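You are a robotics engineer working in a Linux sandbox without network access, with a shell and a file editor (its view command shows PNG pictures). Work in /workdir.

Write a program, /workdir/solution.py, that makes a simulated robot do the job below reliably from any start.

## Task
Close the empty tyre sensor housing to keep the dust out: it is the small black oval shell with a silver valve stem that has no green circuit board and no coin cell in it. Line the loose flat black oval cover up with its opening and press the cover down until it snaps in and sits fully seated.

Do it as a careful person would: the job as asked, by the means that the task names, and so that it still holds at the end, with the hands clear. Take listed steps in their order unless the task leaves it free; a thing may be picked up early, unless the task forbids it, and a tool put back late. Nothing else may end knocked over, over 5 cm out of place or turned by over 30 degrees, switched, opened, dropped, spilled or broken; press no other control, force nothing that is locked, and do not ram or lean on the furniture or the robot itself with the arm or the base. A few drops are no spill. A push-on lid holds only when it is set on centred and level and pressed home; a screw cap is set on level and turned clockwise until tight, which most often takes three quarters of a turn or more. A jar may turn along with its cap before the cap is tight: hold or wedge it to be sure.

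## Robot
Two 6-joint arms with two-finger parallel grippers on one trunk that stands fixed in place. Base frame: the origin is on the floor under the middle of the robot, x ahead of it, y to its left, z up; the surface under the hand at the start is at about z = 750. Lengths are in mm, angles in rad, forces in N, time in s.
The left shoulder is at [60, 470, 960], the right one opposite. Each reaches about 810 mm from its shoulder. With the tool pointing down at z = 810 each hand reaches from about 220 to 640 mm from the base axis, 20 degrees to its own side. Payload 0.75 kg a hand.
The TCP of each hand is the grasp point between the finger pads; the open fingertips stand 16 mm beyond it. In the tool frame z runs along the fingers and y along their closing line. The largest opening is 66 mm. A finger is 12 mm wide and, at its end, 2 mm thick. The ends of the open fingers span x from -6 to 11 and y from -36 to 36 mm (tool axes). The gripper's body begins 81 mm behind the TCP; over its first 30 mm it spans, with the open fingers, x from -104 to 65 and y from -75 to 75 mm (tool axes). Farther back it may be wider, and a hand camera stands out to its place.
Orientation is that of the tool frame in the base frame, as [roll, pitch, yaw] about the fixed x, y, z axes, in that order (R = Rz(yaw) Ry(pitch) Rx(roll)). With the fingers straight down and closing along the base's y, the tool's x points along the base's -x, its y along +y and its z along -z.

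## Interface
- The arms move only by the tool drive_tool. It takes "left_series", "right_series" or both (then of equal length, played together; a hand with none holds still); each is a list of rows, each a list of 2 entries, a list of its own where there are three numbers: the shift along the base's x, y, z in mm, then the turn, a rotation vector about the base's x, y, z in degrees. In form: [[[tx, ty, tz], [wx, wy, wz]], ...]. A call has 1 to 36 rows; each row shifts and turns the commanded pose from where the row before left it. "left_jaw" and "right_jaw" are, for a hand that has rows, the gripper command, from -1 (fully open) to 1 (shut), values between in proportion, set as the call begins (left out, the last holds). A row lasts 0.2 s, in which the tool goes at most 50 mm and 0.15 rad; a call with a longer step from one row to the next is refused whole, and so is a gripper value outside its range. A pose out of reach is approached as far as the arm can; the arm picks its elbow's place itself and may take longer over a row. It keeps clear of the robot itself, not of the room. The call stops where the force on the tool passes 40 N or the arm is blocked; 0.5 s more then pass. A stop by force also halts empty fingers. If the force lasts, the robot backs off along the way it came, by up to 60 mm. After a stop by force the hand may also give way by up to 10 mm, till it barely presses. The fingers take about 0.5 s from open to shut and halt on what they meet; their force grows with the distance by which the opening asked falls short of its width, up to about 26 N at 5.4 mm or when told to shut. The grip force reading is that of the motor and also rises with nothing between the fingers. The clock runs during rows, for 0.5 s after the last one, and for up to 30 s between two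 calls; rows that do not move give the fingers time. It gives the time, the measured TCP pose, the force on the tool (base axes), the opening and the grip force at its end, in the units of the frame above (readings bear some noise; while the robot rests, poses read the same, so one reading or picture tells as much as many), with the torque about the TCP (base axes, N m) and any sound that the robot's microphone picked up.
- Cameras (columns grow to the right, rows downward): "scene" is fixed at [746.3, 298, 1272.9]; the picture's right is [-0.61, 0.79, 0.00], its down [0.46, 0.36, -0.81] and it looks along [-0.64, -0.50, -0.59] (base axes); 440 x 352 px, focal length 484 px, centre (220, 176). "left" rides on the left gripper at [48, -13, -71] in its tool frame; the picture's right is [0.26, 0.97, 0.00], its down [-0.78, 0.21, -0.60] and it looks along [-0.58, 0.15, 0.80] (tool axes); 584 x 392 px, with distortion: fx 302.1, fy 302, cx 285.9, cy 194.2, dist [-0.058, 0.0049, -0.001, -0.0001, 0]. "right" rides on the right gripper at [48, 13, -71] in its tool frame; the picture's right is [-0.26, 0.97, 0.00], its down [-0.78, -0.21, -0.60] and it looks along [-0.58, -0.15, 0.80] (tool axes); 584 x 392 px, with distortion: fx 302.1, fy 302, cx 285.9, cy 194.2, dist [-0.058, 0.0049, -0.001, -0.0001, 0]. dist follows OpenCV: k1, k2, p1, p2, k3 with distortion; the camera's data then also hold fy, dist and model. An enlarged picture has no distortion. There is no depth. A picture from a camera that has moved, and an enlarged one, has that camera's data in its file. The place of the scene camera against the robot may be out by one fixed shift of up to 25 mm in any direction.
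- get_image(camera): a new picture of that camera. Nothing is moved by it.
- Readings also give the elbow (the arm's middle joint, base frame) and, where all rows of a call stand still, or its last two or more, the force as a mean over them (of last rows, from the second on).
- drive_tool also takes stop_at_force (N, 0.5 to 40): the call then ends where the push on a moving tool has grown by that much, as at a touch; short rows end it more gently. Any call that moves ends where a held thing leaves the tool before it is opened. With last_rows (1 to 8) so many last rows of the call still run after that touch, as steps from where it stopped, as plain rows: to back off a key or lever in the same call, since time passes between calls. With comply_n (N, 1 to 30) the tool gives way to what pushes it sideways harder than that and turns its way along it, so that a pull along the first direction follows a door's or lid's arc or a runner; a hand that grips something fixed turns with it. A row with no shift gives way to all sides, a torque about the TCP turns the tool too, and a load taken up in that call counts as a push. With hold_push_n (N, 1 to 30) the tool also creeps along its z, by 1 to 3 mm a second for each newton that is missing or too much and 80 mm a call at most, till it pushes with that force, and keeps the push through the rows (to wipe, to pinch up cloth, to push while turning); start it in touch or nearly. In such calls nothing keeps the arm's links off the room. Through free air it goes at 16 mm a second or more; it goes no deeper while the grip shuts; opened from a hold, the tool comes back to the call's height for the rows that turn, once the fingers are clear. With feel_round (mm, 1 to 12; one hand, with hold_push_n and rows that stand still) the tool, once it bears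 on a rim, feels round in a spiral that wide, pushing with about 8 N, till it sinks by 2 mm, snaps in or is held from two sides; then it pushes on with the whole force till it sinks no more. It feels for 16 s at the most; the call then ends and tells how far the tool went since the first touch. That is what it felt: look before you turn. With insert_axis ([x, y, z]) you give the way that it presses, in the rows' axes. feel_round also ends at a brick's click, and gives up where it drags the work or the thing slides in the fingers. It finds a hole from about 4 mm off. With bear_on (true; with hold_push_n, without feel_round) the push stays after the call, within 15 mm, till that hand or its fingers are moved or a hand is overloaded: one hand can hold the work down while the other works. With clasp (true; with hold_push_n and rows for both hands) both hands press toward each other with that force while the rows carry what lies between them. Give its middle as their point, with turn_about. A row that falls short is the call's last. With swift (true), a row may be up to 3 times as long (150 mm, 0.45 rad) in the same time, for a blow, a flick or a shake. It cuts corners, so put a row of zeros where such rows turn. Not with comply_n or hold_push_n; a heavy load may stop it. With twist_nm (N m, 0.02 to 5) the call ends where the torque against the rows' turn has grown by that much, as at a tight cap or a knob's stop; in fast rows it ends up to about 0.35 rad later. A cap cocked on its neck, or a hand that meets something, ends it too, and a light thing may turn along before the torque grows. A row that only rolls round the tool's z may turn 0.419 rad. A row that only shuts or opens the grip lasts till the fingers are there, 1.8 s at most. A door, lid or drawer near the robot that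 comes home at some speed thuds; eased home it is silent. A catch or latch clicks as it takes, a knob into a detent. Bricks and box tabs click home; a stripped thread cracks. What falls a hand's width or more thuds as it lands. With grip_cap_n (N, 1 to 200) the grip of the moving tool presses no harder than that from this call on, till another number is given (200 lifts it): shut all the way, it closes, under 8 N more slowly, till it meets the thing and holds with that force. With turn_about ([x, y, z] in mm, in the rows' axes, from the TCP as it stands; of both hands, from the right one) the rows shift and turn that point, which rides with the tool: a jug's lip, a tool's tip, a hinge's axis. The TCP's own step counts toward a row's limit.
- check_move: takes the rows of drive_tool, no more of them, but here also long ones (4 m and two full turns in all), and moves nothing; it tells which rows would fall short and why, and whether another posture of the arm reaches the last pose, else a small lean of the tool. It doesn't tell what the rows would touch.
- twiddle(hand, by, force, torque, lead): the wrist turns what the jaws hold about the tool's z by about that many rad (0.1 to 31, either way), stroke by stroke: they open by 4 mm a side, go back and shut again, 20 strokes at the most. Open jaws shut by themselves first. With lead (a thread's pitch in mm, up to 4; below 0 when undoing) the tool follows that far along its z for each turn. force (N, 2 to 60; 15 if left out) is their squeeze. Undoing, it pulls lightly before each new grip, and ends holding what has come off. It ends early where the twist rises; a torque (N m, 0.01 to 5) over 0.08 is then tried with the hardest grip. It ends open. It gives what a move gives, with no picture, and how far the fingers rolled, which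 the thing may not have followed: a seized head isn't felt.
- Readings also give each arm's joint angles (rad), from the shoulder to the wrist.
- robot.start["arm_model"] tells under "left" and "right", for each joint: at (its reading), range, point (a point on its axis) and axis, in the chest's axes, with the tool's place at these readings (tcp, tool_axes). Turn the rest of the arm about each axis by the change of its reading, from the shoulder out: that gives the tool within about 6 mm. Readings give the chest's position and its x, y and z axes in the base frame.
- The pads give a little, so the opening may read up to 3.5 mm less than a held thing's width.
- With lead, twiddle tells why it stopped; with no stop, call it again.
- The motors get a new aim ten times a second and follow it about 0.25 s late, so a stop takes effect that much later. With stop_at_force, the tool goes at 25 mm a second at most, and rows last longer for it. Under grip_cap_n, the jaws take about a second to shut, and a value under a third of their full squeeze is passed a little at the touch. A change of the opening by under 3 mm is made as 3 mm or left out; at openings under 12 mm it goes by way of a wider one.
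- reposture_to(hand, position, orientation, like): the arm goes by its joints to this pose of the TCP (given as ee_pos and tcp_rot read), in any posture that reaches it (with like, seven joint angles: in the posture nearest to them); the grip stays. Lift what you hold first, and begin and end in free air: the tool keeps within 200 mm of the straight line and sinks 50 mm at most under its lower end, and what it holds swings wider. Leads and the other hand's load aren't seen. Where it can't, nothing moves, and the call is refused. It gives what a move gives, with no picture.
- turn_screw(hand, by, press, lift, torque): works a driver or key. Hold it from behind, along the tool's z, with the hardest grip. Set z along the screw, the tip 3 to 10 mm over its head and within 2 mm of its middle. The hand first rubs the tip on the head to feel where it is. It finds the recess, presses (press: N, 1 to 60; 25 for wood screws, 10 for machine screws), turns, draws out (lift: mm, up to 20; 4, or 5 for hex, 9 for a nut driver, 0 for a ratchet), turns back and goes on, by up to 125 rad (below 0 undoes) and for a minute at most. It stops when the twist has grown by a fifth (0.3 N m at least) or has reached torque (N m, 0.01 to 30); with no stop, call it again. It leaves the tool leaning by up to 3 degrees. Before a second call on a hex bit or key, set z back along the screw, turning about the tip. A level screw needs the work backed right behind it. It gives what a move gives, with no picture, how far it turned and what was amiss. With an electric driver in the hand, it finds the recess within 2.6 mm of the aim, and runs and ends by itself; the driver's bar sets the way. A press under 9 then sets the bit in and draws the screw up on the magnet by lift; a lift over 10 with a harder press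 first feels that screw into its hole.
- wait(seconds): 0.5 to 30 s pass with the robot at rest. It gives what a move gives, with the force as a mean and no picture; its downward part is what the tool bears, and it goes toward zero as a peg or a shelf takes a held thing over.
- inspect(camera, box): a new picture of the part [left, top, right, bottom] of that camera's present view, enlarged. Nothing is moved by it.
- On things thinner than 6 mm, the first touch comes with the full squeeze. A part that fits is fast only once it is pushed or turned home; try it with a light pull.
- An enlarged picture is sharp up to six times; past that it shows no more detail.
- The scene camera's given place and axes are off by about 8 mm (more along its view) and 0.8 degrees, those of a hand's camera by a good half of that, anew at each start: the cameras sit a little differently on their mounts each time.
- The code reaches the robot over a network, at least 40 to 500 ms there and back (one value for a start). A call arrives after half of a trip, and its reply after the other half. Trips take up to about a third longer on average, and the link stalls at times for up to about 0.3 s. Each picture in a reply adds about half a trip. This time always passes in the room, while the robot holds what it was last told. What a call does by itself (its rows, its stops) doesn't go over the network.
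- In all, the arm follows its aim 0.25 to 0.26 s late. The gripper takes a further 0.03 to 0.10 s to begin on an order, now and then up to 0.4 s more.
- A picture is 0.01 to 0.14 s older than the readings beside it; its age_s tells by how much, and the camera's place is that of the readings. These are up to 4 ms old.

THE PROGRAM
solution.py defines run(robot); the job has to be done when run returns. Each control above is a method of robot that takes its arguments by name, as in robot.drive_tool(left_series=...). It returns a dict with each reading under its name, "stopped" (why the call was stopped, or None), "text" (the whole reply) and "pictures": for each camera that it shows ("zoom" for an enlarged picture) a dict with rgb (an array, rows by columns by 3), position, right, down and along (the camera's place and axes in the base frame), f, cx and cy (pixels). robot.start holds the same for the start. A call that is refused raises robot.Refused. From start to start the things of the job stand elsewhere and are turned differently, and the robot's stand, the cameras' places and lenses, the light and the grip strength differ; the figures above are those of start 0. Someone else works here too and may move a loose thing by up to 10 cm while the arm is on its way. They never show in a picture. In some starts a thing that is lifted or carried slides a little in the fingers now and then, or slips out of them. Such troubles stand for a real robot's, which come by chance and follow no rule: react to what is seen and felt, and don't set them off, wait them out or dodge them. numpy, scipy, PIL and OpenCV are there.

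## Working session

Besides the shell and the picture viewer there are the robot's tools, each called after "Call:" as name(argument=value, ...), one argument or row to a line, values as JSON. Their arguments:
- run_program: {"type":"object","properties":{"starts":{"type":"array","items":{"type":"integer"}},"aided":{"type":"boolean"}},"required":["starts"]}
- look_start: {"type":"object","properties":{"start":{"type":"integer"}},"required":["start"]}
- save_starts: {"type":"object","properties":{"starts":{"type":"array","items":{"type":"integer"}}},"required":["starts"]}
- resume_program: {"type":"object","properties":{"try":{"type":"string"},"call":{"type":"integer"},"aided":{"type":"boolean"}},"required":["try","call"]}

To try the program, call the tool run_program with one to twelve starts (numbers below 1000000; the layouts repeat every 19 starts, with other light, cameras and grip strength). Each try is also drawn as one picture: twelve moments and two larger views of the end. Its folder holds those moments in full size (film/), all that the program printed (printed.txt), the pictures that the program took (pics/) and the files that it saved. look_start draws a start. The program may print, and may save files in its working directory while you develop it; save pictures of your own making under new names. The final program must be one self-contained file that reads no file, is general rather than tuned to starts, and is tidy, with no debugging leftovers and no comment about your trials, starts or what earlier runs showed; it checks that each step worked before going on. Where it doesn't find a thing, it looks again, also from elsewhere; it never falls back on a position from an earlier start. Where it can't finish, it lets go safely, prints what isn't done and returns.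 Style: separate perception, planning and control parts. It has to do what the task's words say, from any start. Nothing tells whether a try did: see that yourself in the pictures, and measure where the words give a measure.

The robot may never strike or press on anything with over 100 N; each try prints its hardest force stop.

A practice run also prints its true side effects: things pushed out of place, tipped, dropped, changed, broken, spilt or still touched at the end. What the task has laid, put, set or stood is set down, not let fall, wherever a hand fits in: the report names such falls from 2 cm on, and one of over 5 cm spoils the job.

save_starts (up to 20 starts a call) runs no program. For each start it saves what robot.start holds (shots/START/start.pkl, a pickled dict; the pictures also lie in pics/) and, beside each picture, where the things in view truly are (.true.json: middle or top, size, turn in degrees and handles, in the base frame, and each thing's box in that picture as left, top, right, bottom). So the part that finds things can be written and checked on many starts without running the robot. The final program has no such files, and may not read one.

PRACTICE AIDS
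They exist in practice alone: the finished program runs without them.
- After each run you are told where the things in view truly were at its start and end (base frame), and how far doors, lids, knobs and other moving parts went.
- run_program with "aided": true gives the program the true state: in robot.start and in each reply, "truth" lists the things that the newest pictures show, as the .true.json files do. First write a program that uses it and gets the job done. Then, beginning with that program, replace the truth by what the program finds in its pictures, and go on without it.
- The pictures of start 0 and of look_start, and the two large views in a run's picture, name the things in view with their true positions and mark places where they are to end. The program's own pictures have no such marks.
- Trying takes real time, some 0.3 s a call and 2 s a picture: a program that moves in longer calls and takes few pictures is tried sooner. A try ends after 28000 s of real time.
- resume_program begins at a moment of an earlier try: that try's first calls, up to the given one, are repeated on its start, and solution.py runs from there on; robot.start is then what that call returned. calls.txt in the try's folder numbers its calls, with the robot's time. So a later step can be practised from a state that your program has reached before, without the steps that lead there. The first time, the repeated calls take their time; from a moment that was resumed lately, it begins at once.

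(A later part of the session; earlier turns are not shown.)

Call:
run_program(
  starts=[325,329,336,344,348,355,367,386,328,333,330,334],
  aided=true,
)

```text
start 325: the program ran to its end; ended at 180 s after 134 calls; force stops 0; side effects: none; picture: runs/066_start325/film.png
truly, at the start (base frame, mm): empty sensor housing middle [418.0, -16.0, 763.0], turned -87.0 degrees; sensor cover middle [400.0, 100.0, 751.0], turned -90.0 degrees; spares box lid middle [620.0, 176.0, 898.0], turned to -0.0 degrees (shut 0.0, open 150.0); valve nut middle [431.0, -19.0, 764.0], turned to 0.0 degrees (shut 0.0, open 720.0); spares box middle [622.0, 185.0, 825.0], turned -21.0 degrees; nail brush middle [490.0, 430.0, 767.0], turned -115.0 degrees; old coin cell middle [600.0, -156.0, 753.0], turned -77.0 degrees; sensor board middle [606.0, -180.0, 753.0], turned -77.0 degrees; zip bag flap middle [626.0, -56.0, 752.0], turned to -0.0 degrees (shut 0.0, open 120.0); zip bag middle [637.0, -70.0, 753.0], turned -90.0 degrees; new coin cell middle [649.0, -84.0, 753.0], turned 28.0 degrees; zip bag flap middle [666.0, -157.0, 752.0], turned to -0.0 degrees (shut 0.0, open 120.0); new coin cell middle [684.0, -137.0, 755.0], turned -65.0 degrees; zip bag middle [675.0, -171.0, 753.0], turned -90.0 degrees; old coin cell middle [696.0, -13.0, 755.0], turned -83.0 degrees; zip bag middle [699.0, -123.0, 755.0], turned -90.0 degrees
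truly, at the end (base frame, mm): empty sensor housing middle [421.0, -13.0, 763.0], turned -87.0 degrees; nail brush middle [490.0, 430.0, 767.0], turned -115.0 degrees; bare sensor board middle [522.0, -547.0, 753.0], turned -95.0 degrees; tester button middle [550.0, -593.0, 774.0], slid to -0.0 (shut 0.0, open 2.0); sponge middle [565.0, 570.0, 766.0]; spares box lid middle [620.0, 176.0, 898.0], turned to -0.0 degrees (shut 0.0, open 150.0); marker pen middle [490.0, 680.0, 759.0], turned -15.0 degrees; sensor cover middle [402.0, -14.0, 761.0], turned -88.0 degrees; spares box middle [622.0, 185.0, 825.0], turned -21.0 degrees; valve nut middle [434.0, -16.0, 764.0], turned to 0.0 degrees (shut 0.0, open 720.0)
truly, parts that move: spares box lid turns from 0 (shut) to 150 (open) degrees: -0 at the start, -0 to -0 on the way, -0 at the end; valve nut turns from 0 (shut) to 720 (open) degrees: 0 at the start, 0 to 0 on the way, 0 at the end; zip bag flap turns from 0 (shut) to 120 (open) degrees: -0 at the start, -0 to -0 on the way, -0 at the end; zip bag flap turns from 0 (shut) to 120 (open) degrees: -0 at the start, -0 to -0 on the way, -0 at the end; lamp switch slides from 0 (shut) to 12 (open) mm: 12 at the start, 12 to 12 on the way, 12 at the end; tester button slides from 0 (shut) to 2 (open) mm: -0 at the start, -0 to -0 on the way, -0 at the end; zip bag flap turns from 0 (shut) to 120 (open) degrees: -0 at the start, -0 to -0 on the way, -0 at the end; valve nut turns from 0 (shut) to 720 (open) degrees: 0 at the start, 0 to 0 on the way, 0 at the end
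Setback: the left arm stopped in row 5 (left hand): the held thing left the tool; the commanded pose is now the measured one.

start 329: the program ran to its end; ended at 208 s after 164 calls; force stops 0; side effects: none; picture: runs/066_start329/film.png
truly, at the start (base frame, mm): empty sensor housing middle [364.0, -33.0, 763.0], turned 94.0 degrees; sensor cover middle [400.0, 150.0, 751.0], turned -90.0 degrees; valve nut middle [351.0, -31.0, 764.0], turned to 0.0 degrees (shut 0.0, open 720.0); spares box lid middle [620.0, 226.0, 898.0], turned to -0.0 degrees (shut 0.0, open 150.0); spares box middle [622.0, 235.0, 825.0], turned -21.0 degrees; thread spool middle [664.0, 218.0, 774.0], turned -90.0 degrees; nail brush middle [490.0, 480.0, 767.0], turned -115.0 degrees; zip bag flap middle [626.0, -6.0, 752.0], turned to -0.0 degrees (shut 0.0, open 120.0); old coin cell middle [600.0, -106.0, 753.0], turned -77.0 degrees; zip bag middle [637.0, -20.0, 753.0], turned -90.0 degrees; sensor board middle [606.0, -130.0, 753.0], turned -77.0 degrees; old coin cell middle [696.0, 37.0, 755.0], turned -83.0 degrees; new coin cell middle [649.0, -34.0, 753.0], turned 28.0 degrees; open tyre sensor middle [716.0, 27.0, 763.0], turned -83.0 degrees; sensor board middle [699.0, 12.0, 755.0], turned -83.0 degrees
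truly, at the end (base frame, mm): empty sensor housing middle [362.0, -21.0, 763.0], turned 89.0 degrees; nail brush middle [490.0, 480.0, 767.0], turned -115.0 degrees; bare sensor board middle [522.0, -497.0, 753.0], turned -95.0 degrees; tester button middle [550.0, -543.0, 774.0], slid to -0.0 (shut 0.0, open 2.0); spares box lid middle [620.0, 226.0, 898.0], turned to -0.0 degrees (shut 0.0, open 150.0); new coin cell middle [511.0, -602.0, 753.0], turned -50.0 degrees; spares box middle [622.0, 235.0, 825.0], turned -21.0 degrees; valve nut middle [349.0, -17.0, 764.0], turned to 0.0 degrees (shut 0.0, open 720.0); sensor cover middle [381.0, -21.0, 761.0], turned -90.0 degrees; cell tester middle [600.0, -535.0, 764.0], turned -90.0 degrees; sponge middle [565.0, 620.0, 766.0]; reader switch middle [559.0, -630.0, 777.0], slid to 0.0 (shut 0.0, open 12.0)
truly, parts that move: valve nut turns from 0 (shut) to 720 (open) degrees: 0 at the start, 0 to 0 on the way, 0 at the end; spares box lid turns from 0 (shut) to 150 (open) degrees: -0 at the start, -0 to -0 on the way, -0 at the end; zip bag flap turns from 0 (shut) to 120 (open) degrees: -0 at the start, -0 to -0 on the way, -0 at the end; lamp switch slides from 0 (shut) to 12 (open) mm: 12 at the start, 12 to 12 on the way, 12 at the end; tester button slides from 0 (shut) to 2 (open) mm: -0 at the start, -0 to -0 on the way, -0 at the end; reader switch slides from 0 (shut) to 12 (open) mm: 0 at the start, 0 to 0 on the way, 0 at the end; valve nut turns from 0 (shut) to 720 (open) degrees: 0 at the start, 0 to 0 on the way, 0 at the end; valve nut turns from 0 (shut) to 720 (open) degrees: 0 at the start, 0 to 0 on the way, 0 at the end
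Setback: the housing is not where it was.

start 336: the program ran to its end; ended at 203 s after 154 calls; force stops 0; side effects: none; picture: runs/066_start336/film.png
truly, at the start (base frame, mm): empty sensor housing middle [458.0, 34.0, 763.0], turned 42.0 degrees; spares box lid middle [620.0, 226.0, 898.0], turned to -0.0 degrees (shut 0.0, open 150.0); spares box middle [622.0, 234.0, 825.0], turned -21.0 degrees; nail brush middle [490.0, 480.0, 767.0], turned -115.0 degrees; sensor cover middle [400.0, 150.0, 751.0], turned -90.0 degrees; thread spool middle [664.0, 218.0, 774.0], turned -90.0 degrees; valve nut middle [452.0, 46.0, 764.0], turned to 0.0 degrees (shut 0.0, open 720.0); sponge middle [565.0, 620.0, 766.0]; zip bag flap middle [626.0, -6.0, 752.0], turned to -0.0 degrees (shut 0.0, open 120.0); old coin cell middle [696.0, 37.0, 755.0], turned -83.0 degrees; old coin cell middle [600.0, -106.0, 753.0], turned -77.0 degrees; lamp switch middle [283.0, 636.0, 786.0], slid to 12.0 (shut 0.0, open 12.0); sensor board middle [606.0, -131.0, 753.0], turned -77.0 degrees; open tyre sensor middle [716.0, 26.0, 763.0], turned -83.0 degrees; zip bag middle [637.0, -20.0, 753.0], turned -90.0 degrees; sensor board middle [699.0, 12.0, 755.0], turned -83.0 degrees
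truly, at the end (base frame, mm): empty sensor housing middle [460.0, 34.0, 763.0], turned 42.0 degrees; lamp switch middle [283.0, 636.0, 786.0], slid to 12.0 (shut 0.0, open 12.0); nail brush middle [490.0, 480.0, 767.0], turned -115.0 degrees; bare sensor board middle [522.0, -497.0, 753.0], turned -95.0 degrees; tester button middle [550.0, -543.0, 774.0], slid to -0.0 (shut 0.0, open 2.0); new coin cell middle [511.0, -602.0, 753.0], turned -50.0 degrees; spares box lid middle [620.0, 226.0, 898.0], turned to -0.0 degrees (shut 0.0, open 150.0); spares box middle [622.0, 234.0, 825.0], turned -21.0 degrees; cell tester middle [600.0, -535.0, 764.0], turned -90.0 degrees; reader switch middle [559.0, -630.0, 777.0], slid to 0.0 (shut 0.0, open 12.0); valve nut middle [454.0, 46.0, 764.0], turned to 0.0 degrees (shut 0.0, open 720.0)
truly, parts that move: spares box lid turns from 0 (shut) to 150 (open) degrees: -0 at the start, -0 to -0 on the way, -0 at the end; valve nut turns from 0 (shut) to 720 (open) degrees: 0 at the start, 0 to 0 on the way, 0 at the end; zip bag flap turns from 0 (shut) to 120 (open) degrees: -0 at the start, -0 to -0 on the way, -0 at the end; lamp switch slides from 0 (shut) to 12 (open) mm: 12 at the start, 12 to 12 on the way, 12 at the end; tester button slides from 0 (shut) to 2 (open) mm: -0 at the start, -0 to -0 on the way, -0 at the end; reader switch slides from 0 (shut) to 12 (open) mm: 0 at the start, 0 to 0 on the way, 0 at the end; valve nut turns from 0 (shut) to 720 (open) degrees: 0 at the start, 0 to 0 on the way, 0 at the end; zip bag flap turns from 0 (shut) to 120 (open) degrees: -0 at the start, -0 to -0 on the way, -0 at the end

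start 344: the program ran to its end; ended at 240 s after 192 calls; force stops 0; side effects: none; picture: runs/066_start344/film.png
truly, at the start (base frame, mm): empty sensor housing middle [418.0, -16.0, 763.0], turned -87.0 degrees; valve nut middle [431.0, -19.0, 764.0], turned to 0.0 degrees (shut 0.0, open 720.0); sensor cover middle [400.0, 100.0, 751.0], turned -90.0 degrees; spares box lid middle [620.0, 176.0, 898.0], turned to -0.0 degrees (shut 0.0, open 150.0); old coin cell middle [600.0, -156.0, 753.0], turned -77.0 degrees; sensor board middle [606.0, -181.0, 753.0], turned -77.0 degrees; zip bag flap middle [626.0, -56.0, 752.0], turned to -0.0 degrees (shut 0.0, open 120.0); spares box middle [622.0, 184.0, 825.0], turned -21.0 degrees; zip bag middle [637.0, -70.0, 753.0], turned -90.0 degrees; new coin cell middle [649.0, -85.0, 753.0], turned 28.0 degrees; zip bag flap middle [666.0, -157.0, 752.0], turned to -0.0 degrees (shut 0.0, open 120.0); new coin cell middle [684.0, -137.0, 755.0], turned -66.0 degrees; zip bag middle [675.0, -171.0, 753.0], turned -90.0 degrees; zip bag middle [699.0, -123.0, 755.0], turned -90.0 degrees; nail brush middle [490.0, 430.0, 767.0], turned -115.0 degrees; new coin cell middle [688.0, -184.0, 753.0], turned -132.0 degrees
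truly, at the end (base frame, mm): empty sensor housing middle [414.0, -8.0, 763.0], turned -69.0 degrees; bare sensor board middle [522.0, -547.0, 753.0], turned -95.0 degrees; sponge middle [565.0, 570.0, 766.0]; tester button middle [550.0, -593.0, 774.0], slid to -0.0 (shut 0.0, open 2.0); spares box lid middle [620.0, 176.0, 898.0], turned to -0.0 degrees (shut 0.0, open 150.0); marker pen middle [490.0, 680.0, 759.0], turned -15.0 degrees; sensor cover middle [396.0, -15.0, 761.0], turned -70.0 degrees; spares box middle [622.0, 184.0, 825.0], turned -21.0 degrees
truly, parts that move: valve nut turns from 0 (shut) to 720 (open) degrees: 0 at the start, 0 to 0 on the way, 0 at the end; spares box lid turns from 0 (shut) to 150 (open) degrees: -0 at the start, -0 to -0 on the way, -0 at the end; zip bag flap turns from 0 (shut) to 120 (open) degrees: -0 at the start, -0 to -0 on the way, -0 at the end; zip bag flap turns from 0 (shut) to 120 (open) degrees: -0 at the start, -0 to -0 on the way, -0 at the end; lamp switch slides from 0 (shut) to 12 (open) mm: 12 at the start, 12 to 12 on the way, 12 at the end; tester button slides from 0 (shut) to 2 (open) mm: -0 at the start, -0 to -0 on the way, -0 at the end; zip bag flap turns from 0 (shut) to 120 (open) degrees: -0 at the start, -0 to -0 on the way, -0 at the end; valve nut turns from 0 (shut) to 720 (open) degrees: 0 at the start, 0 to 0 on the way, 0 at the end
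Setback: the left arm stopped in row 5 (left hand): the held thing left the tool; the commanded pose is now the measured one.
Setback: the housing is not where it was.

start 348: the program ran to its end; ended at 149 s after 125 calls; force stops 0; side effects: none; picture: runs/066_start348/film.png
truly, at the start (base frame, mm): empty sensor housing middle [364.0, -33.0, 763.0], turned 94.0 degrees; sensor cover middle [400.0, 150.0, 751.0], turned -90.0 degrees; spares box lid middle [620.0, 226.0, 898.0], turned to -0.0 degrees (shut 0.0, open 150.0); valve nut middle [351.0, -31.0, 764.0], turned to 0.0 degrees (shut 0.0, open 720.0); spares box middle [622.0, 235.0, 825.0], turned -21.0 degrees; thread spool middle [664.0, 218.0, 774.0], turned -90.0 degrees; nail brush middle [490.0, 480.0, 767.0], turned -115.0 degrees; old coin cell middle [600.0, -106.0, 753.0], turned -77.0 degrees; sensor board middle [606.0, -130.0, 753.0], turned -77.0 degrees; zip bag flap middle [626.0, -6.0, 752.0], turned to -0.0 degrees (shut 0.0, open 120.0); zip bag middle [637.0, -20.0, 753.0], turned -90.0 degrees; new coin cell middle [649.0, -34.0, 753.0], turned 28.0 degrees; zip bag flap middle [666.0, -107.0, 752.0], turned to -0.0 degrees (shut 0.0, open 120.0); old coin cell middle [696.0, 37.0, 755.0], turned -83.0 degrees; zip bag middle [675.0, -121.0, 753.0], turned -90.0 degrees; new coin cell middle [684.0, -87.0, 755.0], turned -65.0 degrees
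truly, at the end (base frame, mm): empty sensor housing middle [370.0, -47.0, 763.0], turned 93.0 degrees; lamp switch middle [283.0, 636.0, 786.0], slid to 12.0 (shut 0.0, open 12.0); bare sensor board middle [522.0, -497.0, 753.0], turned -95.0 degrees; tester button middle [550.0, -543.0, 774.0], slid to -0.0 (shut 0.0, open 2.0); spares box lid middle [620.0, 226.0, 898.0], turned to -0.0 degrees (shut 0.0, open 150.0); valve nut middle [357.0, -45.0, 764.0], turned to 0.0 degrees (shut 0.0, open 720.0); new coin cell middle [511.0, -602.0, 753.0], turned -50.0 degrees; sensor cover middle [389.0, -46.0, 761.0], turned -87.0 degrees; spares box middle [622.0, 235.0, 825.0], turned -21.0 degrees; cell tester middle [600.0, -535.0, 764.0], turned -90.0 degrees; reader switch middle [559.0, -630.0, 777.0], slid to 0.0 (shut 0.0, open 12.0)
truly, parts that move: spares box lid turns from 0 (shut) to 150 (open) degrees: -0 at the start, -0 to -0 on the way, -0 at the end; valve nut turns from 0 (shut) to 720 (open) degrees: 0 at the start, 0 to 0 on the way, 0 at the end; zip bag flap turns from 0 (shut) to 120 (open) degrees: -0 at the start, -0 to -0 on the way, -0 at the end; zip bag flap turns from 0 (shut) to 120 (open) degrees: -0 at the start, -0 to -0 on the way, -0 at the end; lamp switch slides from 0 (shut) to 12 (open) mm: 12 at the start, 12 to 12 on the way, 12 at the end; tester button slides from 0 (shut) to 2 (open) mm: -0 at the start, -0 to -0 on the way, -0 at the end; reader switch slides from 0 (shut) to 12 (open) mm: 0 at the start, 0 to 0 on the way, 0 at the end; zip bag flap turns from 0 (shut) to 120 (open) degrees: -0 at the start, -0 to -0 on the way, -0 at the end

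start 355: the program ran to its end; ended at 263 s after 153 calls; force stops 0; side effects: none; picture: runs/066_start355/film.png
truly, at the start (base frame, mm): empty sensor housing middle [458.0, 34.0, 763.0], turned 42.0 degrees; spares box lid middle [620.0, 226.0, 898.0], turned to -0.0 degrees (shut 0.0, open 150.0); valve nut middle [452.0, 46.0, 764.0], turned to 0.0 degrees (shut 0.0, open 720.0); sensor cover middle [400.0, 150.0, 751.0], turned -90.0 degrees; spares box middle [622.0, 235.0, 825.0], turned -21.0 degrees; old coin cell middle [600.0, -106.0, 753.0], turned -77.0 degrees; sensor board middle [606.0, -130.0, 753.0], turned -77.0 degrees; zip bag flap middle [626.0, -6.0, 752.0], turned to -0.0 degrees (shut 0.0, open 120.0); nail brush middle [490.0, 480.0, 767.0], turned -115.0 degrees; zip bag middle [637.0, -20.0, 753.0], turned -90.0 degrees; new coin cell middle [649.0, -34.0, 753.0], turned 28.0 degrees; thread spool middle [664.0, 218.0, 774.0], turned -90.0 degrees; zip bag flap middle [666.0, -107.0, 752.0], turned to -0.0 degrees (shut 0.0, open 120.0); new coin cell middle [684.0, -87.0, 755.0], turned -65.0 degrees; zip bag middle [675.0, -121.0, 753.0], turned -90.0 degrees; zip bag middle [699.0, -73.0, 755.0], turned -90.0 degrees
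truly, at the end (base frame, mm): empty sensor housing middle [461.0, 38.0, 763.0], turned 42.0 degrees; bare sensor board middle [522.0, -497.0, 753.0], turned -95.0 degrees; tester button middle [550.0, -543.0, 774.0], slid to -0.0 (shut 0.0, open 2.0); new coin cell middle [511.0, -602.0, 753.0], turned -50.0 degrees; spares box lid middle [620.0, 226.0, 898.0], turned to -0.0 degrees (shut 0.0, open 150.0); spares box middle [622.0, 235.0, 825.0], turned -21.0 degrees; cell tester middle [600.0, -535.0, 764.0], turned -90.0 degrees; reader switch middle [559.0, -630.0, 777.0], slid to 0.0 (shut 0.0, open 12.0); valve nut middle [455.0, 50.0, 764.0], turned to 0.0 degrees (shut 0.0, open 720.0); sponge middle [565.0, 620.0, 766.0]
truly, parts that move: spares box lid turns from 0 (shut) to 150 (open) degrees: -0 at the start, -0 to -0 on the way, -0 at the end; valve nut turns from 0 (shut) to 720 (open) degrees: 0 at the start, 0 to 0 on the way, 0 at the end; zip bag flap turns from 0 (shut) to 120 (open) degrees: -0 at the start, -0 to -0 on the way, -0 at the end; zip bag flap turns from 0 (shut) to 120 (open) degrees: -0 at the start, -0 to -0 on the way, -0 at the end; lamp switch slides from 0 (shut) to 12 (open) mm: 12 at the start, 12 to 12 on the way, 12 at the end; tester button slides from 0 (shut) to 2 (open) mm: -0 at the start, -0 to -0 on the way, -0 at the end; reader switch slides from 0 (shut) to 12 (open) mm: 0 at the start, 0 to 0 on the way, 0 at the end; zip bag flap turns from 0 (shut) to 120 (open) degrees: -0 at the start, -0 to -0 on the way, -0 at the end

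start 367: the program ran to its end; ended at 2423 s after 2166 calls; force stops 0; side effects: housing empty was pushed out of place; picture: runs/066_start367/film.png
truly, at the start (base frame, mm): empty sensor housing middle [364.0, -33.0, 763.0], turned 93.0 degrees; valve nut middle [351.0, -31.0, 764.0], turned to 0.0 degrees (shut 0.0, open 720.0); sensor cover middle [400.0, 150.0, 751.0], turned -90.0 degrees; spares box lid middle [620.0, 226.0, 898.0], turned to -0.0 degrees (shut 0.0, open 150.0); old coin cell middle [600.0, -106.0, 753.0], turned -77.0 degrees; sensor board middle [606.0, -131.0, 753.0], turned -77.0 degrees; zip bag flap middle [626.0, -6.0, 752.0], turned to -0.0 degrees (shut 0.0, open 120.0); spares box middle [622.0, 234.0, 825.0], turned -21.0 degrees; zip bag middle [637.0, -20.0, 753.0], turned -90.0 degrees; new coin cell middle [649.0, -35.0, 753.0], turned 28.0 degrees; zip bag flap middle [666.0, -107.0, 752.0], turned to -0.0 degrees (shut 0.0, open 120.0); new coin cell middle [684.0, -87.0, 755.0], turned -66.0 degrees; zip bag middle [675.0, -121.0, 753.0], turned -90.0 degrees; zip bag middle [699.0, -73.0, 755.0], turned -90.0 degrees; new coin cell middle [688.0, -134.0, 753.0], turned -132.0 degrees; thread spool middle [664.0, 218.0, 774.0], turned -90.0 degrees
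truly, at the end (base frame, mm): empty sensor housing middle [376.0, -276.0, 763.0], turned 88.0 degrees; sensor cover middle [395.0, -281.0, 759.0], turned -92.0 degrees; lamp switch middle [283.0, 636.0, 786.0], slid to 12.0 (shut 0.0, open 12.0); nail brush middle [490.0, 480.0, 767.0], turned -115.0 degrees; bare sensor board middle [522.0, -497.0, 753.0], turned -95.0 degrees; tester button middle [550.0, -543.0, 774.0], slid to -0.0 (shut 0.0, open 2.0); spares box lid middle [620.0, 226.0, 898.0], turned to -0.0 degrees (shut 0.0, open 150.0); new coin cell middle [511.0, -602.0, 753.0], turned -50.0 degrees; spares box middle [622.0, 234.0, 825.0], turned -21.0 degrees; cell tester middle [600.0, -535.0, 764.0], turned -90.0 degrees; sponge middle [565.0, 620.0, 766.0]; reader switch middle [559.0, -630.0, 777.0], slid to 0.0 (shut 0.0, open 12.0)
truly, parts that move: valve nut turns from 0 (shut) to 720 (open) degrees: 0 at the start, 0 to 0 on the way, 0 at the end; spares box lid turns from 0 (shut) to 150 (open) degrees: -0 at the start, -0 to -0 on the way, -0 at the end; zip bag flap turns from 0 (shut) to 120 (open) degrees: -0 at the start, -0 to -0 on the way, -0 at the end; zip bag flap turns from 0 (shut) to 120 (open) degrees: -0 at the start, -0 to -0 on the way, -0 at the end; lamp switch slides from 0 (shut) to 12 (open) mm: 12 at the start, 12 to 12 on the way, 12 at the end; tester button slides from 0 (shut) to 2 (open) mm: -0 at the start, -0 to -0 on the way, -0 at the end; reader switch slides from 0 (shut) to 12 (open) mm: 0 at the start, 0 to 0 on the way, 0 at the end; zip bag flap turns from 0 (shut) to 120 (open) degrees: -0 at the start, -0 to -0 on the way, -0 at the end
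Setback: the cover did not snap in.
Setback: the fingers missed the cover at the housing.
Setback: the fingers missed the cover at the housing.
Setback: the cover lies too near the housing.
Setback: the housing was not found.
Setback: the right arm stopped in row 1 (right hand): the held thing left the tool; the commanded pose is now the measured one.
Setback: the right arm stopped in row 3 (right hand): the held thing left the tool; the commanded pose is now the measured one.
Setback: the housing was not found.
Setback: the right arm would not settle.
Setback: the right arm stopped in row 5 (right hand): the held thing left the tool; the commanded pose is now the measured one.
Setback: the housing was not found.
Setback: the housing was not found.
Not done: the cover is not snapped into the housing.

start 386: the program ran to its end; ended at 193 s after 161 calls; force stops 0; side effects: none; picture: runs/066_start386/film.png
truly, at the start (base frame, mm): empty sensor housing middle [364.0, -33.0, 763.0], turned 94.0 degrees; valve nut middle [351.0, -31.0, 764.0], turned to 0.0 degrees (shut 0.0, open 720.0); sensor cover middle [400.0, 150.0, 751.0], turned -90.0 degrees; spares box lid middle [620.0, 226.0, 898.0], turned to -0.0 degrees (shut 0.0, open 150.0); old coin cell middle [600.0, -106.0, 753.0], turned -77.0 degrees; spares box middle [622.0, 235.0, 825.0], turned -21.0 degrees; sensor board middle [606.0, -130.0, 753.0], turned -77.0 degrees; nail brush middle [490.0, 480.0, 767.0], turned -115.0 degrees; zip bag flap middle [626.0, -6.0, 752.0], turned to -0.0 degrees (shut 0.0, open 120.0); zip bag middle [637.0, -20.0, 753.0], turned -90.0 degrees; new coin cell middle [649.0, -34.0, 753.0], turned 28.0 degrees; zip bag flap middle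 [666.0, -107.0, 752.0], turned to -0.0 degrees (shut 0.0, open 120.0); zip bag middle [675.0, -121.0, 753.0], turned -90.0 degrees; new coin cell middle [684.0, -87.0, 755.0], turned -65.0 degrees; new coin cell middle [688.0, -134.0, 753.0], turned -132.0 degrees; zip bag middle [699.0, -73.0, 755.0], turned -90.0 degrees
truly, at the end (base frame, mm): empty sensor housing middle [375.0, -33.0, 763.0], turned 100.0 degrees; nail brush middle [490.0, 480.0, 767.0], turned -115.0 degrees; bare sensor board middle [522.0, -497.0, 753.0], turned -95.0 degrees; tester button middle [550.0, -543.0, 774.0], slid to -0.0 (shut 0.0, open 2.0); spares box lid middle [620.0, 226.0, 898.0], turned to -0.0 degrees (shut 0.0, open 150.0); new coin cell middle [511.0, -602.0, 753.0], turned -50.0 degrees; valve nut middle [362.0, -32.0, 764.0], turned to 0.0 degrees (shut 0.0, open 720.0); spares box middle [622.0, 235.0, 825.0], turned -21.0 degrees; sensor cover middle [394.0, -30.0, 761.0], turned -81.0 degrees; cell tester middle [600.0, -535.0, 764.0], turned -90.0 degrees; reader switch middle [559.0, -630.0, 777.0], slid to 0.0 (shut 0.0, open 12.0)
truly, parts that move: valve nut turns from 0 (shut) to 720 (open) degrees: 0 at the start, 0 to 0 on the way, 0 at the end; spares box lid turns from 0 (shut) to 150 (open) degrees: -0 at the start, -0 to -0 on the way, -0 at the end; zip bag flap turns from 0 (shut) to 120 (open) degrees: -0 at the start, -0 to -0 on the way, -0 at the end; zip bag flap turns from 0 (shut) to 120 (open) degrees: -0 at the start, -0 to -0 on the way, -0 at the end; zip bag flap turns from 0 (shut) to 120 (open) degrees: -0 at the start, -0 to -0 on the way, -0 at the end; lamp switch slides from 0 (shut) to 12 (open) mm: 12 at the start, 12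 to 12 on the way, 12 at the end; tester button slides from 0 (shut) to 2 (open) mm: -0 at the start, -0 to -0 on the way, -0 at the end; reader switch slides from 0 (shut) to 12 (open) mm: 0 at the start, 0 to 0 on the way, 0 at the end
Setback: the housing is not where it was.

start 328: the program ran to its end; ended at 100 s after 71 calls; force stops 0; side effects: none; picture: runs/066_start328/film.png
truly, at the start (base frame, mm): empty sensor housing middle [326.0, 21.0, 763.0], turned 22.0 degrees; valve nut middle [324.0, 34.0, 764.0], turned to 0.0 degrees (shut 0.0, open 720.0); sensor cover middle [450.0, 100.0, 751.0], turned -90.0 degrees; spares box lid middle [670.0, 176.0, 898.0], turned to -0.0 degrees (shut 0.0, open 150.0); nail brush middle [540.0, 430.0, 767.0], turned -115.0 degrees; spares box middle [672.0, 185.0, 825.0], turned -21.0 degrees; old coin cell middle [650.0, -156.0, 753.0], turned -77.0 degrees; sensor board middle [656.0, -180.0, 753.0], turned -77.0 degrees; zip bag flap middle [676.0, -56.0, 752.0], turned to -0.0 degrees (shut 0.0, open 120.0); zip bag middle [687.0, -70.0, 753.0], turned -90.0 degrees; new coin cell middle [699.0, -84.0, 753.0], turned 28.0 degrees
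truly, at the end (base frame, mm): empty sensor housing middle [327.0, 20.0, 763.0], turned 22.0 degrees; nail brush middle [540.0, 430.0, 767.0], turned -115.0 degrees; valve nut middle [325.0, 33.0, 764.0], turned to 0.0 degrees (shut 0.0, open 720.0); bare sensor board middle [572.0, -547.0, 753.0], turned -95.0 degrees; sensor cover middle [334.0, 2.0, 761.0], turned 22.0 degrees; tester button middle [600.0, -593.0, 774.0], slid to -0.0 (shut 0.0, open 2.0)
truly, parts that move: valve nut turns from 0 (shut) to 720 (open) degrees: 0 at the start, 0 to 0 on the way, 0 at the end; spares box lid turns from 0 (shut) to 150 (open) degrees: -0 at the start, -0 to -0 on the way, -0 at the end; zip bag flap turns from 0 (shut) to 120 (open) degrees: -0 at the start, -0 to -0 on the way, -0 at the end; lamp switch slides from 0 (shut) to 12 (open) mm: 12 at the start, 12 to 12 on the way, 12 at the end; tester button slides from 0 (shut) to 2 (open) mm: -0 at the start, -0 to -0 on the way, -0 at the end; valve nut turns from 0 (shut) to 720 (open) degrees: 0 at the start, 0 to 0 on the way, 0 at the end; valve nut turns from 0 (shut) to 720 (open) degrees: 0 at the start, 0 to 0 on the way, 0 at the end; valve nut turns from 0 (shut) to 720 (open) degrees: 0 at the start, 0 to 0 on the way, 0 at the end

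start 333: the program ran to its end; ended at 175 s after 110 calls; force stops 0; side effects: none; picture: runs/066_start333/film.png
truly, at the start (base frame, mm): empty sensor housing middle [334.0, 29.0, 763.0], turned -104.0 degrees; valve nut middle [345.0, 23.0, 764.0], turned to 0.0 degrees (shut 0.0, open 720.0); old coin cell middle [600.0, -156.0, 753.0], turned -77.0 degrees; sensor board middle [606.0, -181.0, 753.0], turned -77.0 degrees; sensor cover middle [400.0, 100.0, 751.0], turned -90.0 degrees; spares box lid middle [620.0, 176.0, 898.0], turned to -0.0 degrees (shut 0.0, open 150.0); zip bag flap middle [626.0, -56.0, 752.0], turned to -0.0 degrees (shut 0.0, open 120.0); zip bag middle [637.0, -70.0, 753.0], turned -90.0 degrees; new coin cell middle [649.0, -85.0, 753.0], turned 28.0 degrees; zip bag flap middle [666.0, -157.0, 752.0], turned to -0.0 degrees (shut 0.0, open 120.0); nail brush middle [490.0, 430.0, 767.0], turned -115.0 degrees; new coin cell middle [684.0, -137.0, 755.0], turned -66.0 degrees; zip bag middle [675.0, -171.0, 753.0], turned -90.0 degrees; zip bag middle [699.0, -123.0, 755.0], turned -90.0 degrees; spares box middle [622.0, 184.0, 825.0], turned -21.0 degrees; new coin cell middle [688.0, -184.0, 753.0], turned -132.0 degrees
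truly, at the end (base frame, mm): empty sensor housing middle [335.0, 27.0, 763.0], turned -104.0 degrees; bare sensor board middle [522.0, -547.0, 753.0], turned -95.0 degrees; sensor cover middle [316.0, 31.0, 761.0], turned -105.0 degrees; spares box lid middle [620.0, 176.0, 898.0], turned to -0.0 degrees (shut 0.0, open 150.0); valve nut middle [346.0, 21.0, 764.0], turned to -0.0 degrees (shut 0.0, open 720.0); new coin cell middle [511.0, -652.0, 753.0], turned -50.0 degrees; spares box middle [622.0, 184.0, 825.0], turned -21.0 degrees
truly, parts that move: valve nut turns from 0 (shut) to 720 (open) degrees: 0 at the start, 0 to 0 on the way, -0 at the end; spares box lid turns from 0 (shut) to 150 (open) degrees: -0 at the start, -0 to -0 on the way, -0 at the end; zip bag flap turns from 0 (shut) to 120 (open) degrees: -0 at the start, -0 to -0 on the way, -0 at the end; zip bag flap turns from 0 (shut) to 120 (open) degrees: -0 at the start, -0 to -0 on the way, -0 at the end; lamp switch slides from 0 (shut) to 12 (open) mm: 12 at the start, 12 to 12 on the way, 12 at the end; zip bag flap turns from 0 (shut) to 120 (open) degrees: -0 at the start, -0 to -0 on the way, -0 at the end; valve nut turns from 0 (shut) to 720 (open) degrees: 0 at the start, 0 to 0 on the way, 0 at the end; valve nut turns from 0 (shut) to 720 (open) degrees: 0 at the start, 0 to 0 on the way, 0 at the end
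Setback: the left arm stopped (left hand): the held thing left the tool; the commanded pose is now the measured one.

start 330: the program ran to its end; ended at 231 s after 164 calls; force stops 0; side effects: none; picture: runs/066_start330/film.png
truly, at the start (base frame, mm): empty sensor housing middle [482.0, -4.0, 763.0], turned 31.0 degrees; old coin cell middle [564.0, -778.0, 753.0], turned 110.0 degrees; read button middle [609.0, -738.0, 774.0], slid to -0.0 (shut 0.0, open 2.0); new coin cell middle [561.0, -652.0, 753.0], turned -50.0 degrees; reader switch middle [609.0, -680.0, 777.0], slid to 0.0 (shut 0.0, open 12.0); tester button middle [600.0, -593.0, 774.0], slid to -0.0 (shut 0.0, open 2.0); sensor cover middle [450.0, 100.0, 751.0], turned -90.0 degrees; sensor reader middle [675.0, -710.0, 762.0], turned -90.0 degrees; tip thermometer middle [670.0, -835.0, 762.0], turned -90.0 degrees; bare sensor board middle [572.0, -547.0, 753.0], turned -95.0 degrees; brass wool tin middle [615.0, -935.0, 765.0], turned -90.0 degrees; valve nut middle [478.0, 9.0, 764.0], turned to 0.0 degrees (shut 0.0, open 720.0); cell tester middle [650.0, -585.0, 764.0], turned -90.0 degrees; spares box lid middle [670.0, 176.0, 898.0], turned to -0.0 degrees (shut 0.0, open 150.0); spares box middle [672.0, 184.0, 825.0], turned -21.0 degrees; flux dish middle [675.0, -1015.0, 762.0], turned -90.0 degrees
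truly, at the end (base frame, mm): empty sensor housing middle [480.0, 3.0, 763.0], turned 31.0 degrees; nail brush middle [540.0, 430.0, 767.0], turned -115.0 degrees; bare sensor board middle [572.0, -547.0, 753.0], turned -95.0 degrees; tester button middle [600.0, -593.0, 774.0], slid to -0.0 (shut 0.0, open 2.0)
truly, parts that move: read button slides from 0 (shut) to 2 (open) mm: -0 at the start, -0 to -0 on the way, -0 at the end; reader switch slides from 0 (shut) to 12 (open) mm: 0 at the start, 0 to 0 on the way, 0 at the end; tester button slides from 0 (shut) to 2 (open) mm: -0 at the start, -0 to -0 on the way, -0 at the end; valve nut turns from 0 (shut) to 720 (open) degrees: 0 at the start, 0 to 0 on the way, -0 at the end; spares box lid turns from 0 (shut) to 150 (open) degrees: -0 at the start, -0 to -0 on the way, -0 at the end; lamp switch slides from 0 (shut) to 12 (open) mm: 12 at the start, 12 to 12 on the way, 12 at the end; zip bag flap turns from 0 (shut) to 120 (open) degrees: -0 at the start, -0 to -0 on the way, -0 at the end; zip bag flap turns from 0 (shut) to 120 (open) degrees: -0 at the start, -0 to -0 on the way, -0 at the end

start 334: the program ran to its end; ended at 232 s after 161 calls; force stops 0; side effects: none; picture: runs/066_start334/film.png
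truly, at the start (base frame, mm): empty sensor housing middle [523.0, -104.0, 763.0], turned 123.0 degrees; sensor cover middle [400.0, 100.0, 751.0], turned -90.0 degrees; spares box lid middle [620.0, 176.0, 898.0], turned to -0.0 degrees (shut 0.0, open 150.0); valve nut middle [510.0, -108.0, 764.0], turned to 0.0 degrees (shut 0.0, open 720.0); spares box middle [622.0, 184.0, 825.0], turned -21.0 degrees; old coin cell middle [600.0, -156.0, 753.0], turned -77.0 degrees; sensor board middle [606.0, -181.0, 753.0], turned -77.0 degrees; zip bag flap middle [626.0, -56.0, 752.0], turned to -0.0 degrees (shut 0.0, open 120.0); zip bag middle [637.0, -70.0, 753.0], turned -90.0 degrees; new coin cell middle [649.0, -85.0, 753.0], turned 28.0 degrees; zip bag flap middle [666.0, -157.0, 752.0], turned to -0.0 degrees (shut 0.0, open 120.0); zip bag middle [675.0, -171.0, 753.0], turned -90.0 degrees; new coin cell middle [684.0, -137.0, 755.0], turned -66.0 degrees; new coin cell middle [688.0, -184.0, 753.0], turned -132.0 degrees; zip bag middle [699.0, -123.0, 755.0], turned -90.0 degrees; zip bag flap middle [710.0, -111.0, 755.0], turned to -0.0 degrees (shut 0.0, open 120.0)
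truly, at the end (base frame, mm): empty sensor housing middle [529.0, -86.0, 763.0], turned 124.0 degrees; bare sensor board middle [522.0, -547.0, 753.0], turned -95.0 degrees; tester button middle [550.0, -593.0, 774.0], slid to -0.0 (shut 0.0, open 2.0); sponge middle [565.0, 570.0, 766.0]; spares box lid middle [620.0, 176.0, 898.0], turned to -0.0 degrees (shut 0.0, open 150.0); new coin cell middle [511.0, -652.0, 753.0], turned -50.0 degrees; valve nut middle [517.0, -91.0, 764.0], turned to -0.0 degrees (shut 0.0, open 720.0); spares box middle [622.0, 184.0, 825.0], turned -21.0 degrees
truly, parts that move: spares box lid turns from 0 (shut) to 150 (open) degrees: -0 at the start, -0 to -0 on the way, -0 at the end; valve nut turns from 0 (shut) to 720 (open) degrees: 0 at the start, 0 to 0 on the way, -0 at the end; zip bag flap turns from 0 (shut) to 120 (open) degrees: -0 at the start, -0 to -0 on the way, -0 at the end; zip bag flap turns from 0 (shut) to 120 (open) degrees: -0 at the start, -0 to -0 on the way, -0 at the end; zip bag flap turns from 0 (shut) to 120 (open) degrees: -0 at the start, -0 to -0 on the way, -0 at the end; lamp switch slides from 0 (shut) to 12 (open) mm: 12 at the start, 12 to 12 on the way, 12 at the end; tester button slides from 0 (shut) to 2 (open) mm: -0 at the start, -0 to -0 on the way, -0 at the end; valve nut turns from 0 (shut) to 720 (open) degrees: 0 at the start, 0 to 0 on the way, 0 at the end
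```

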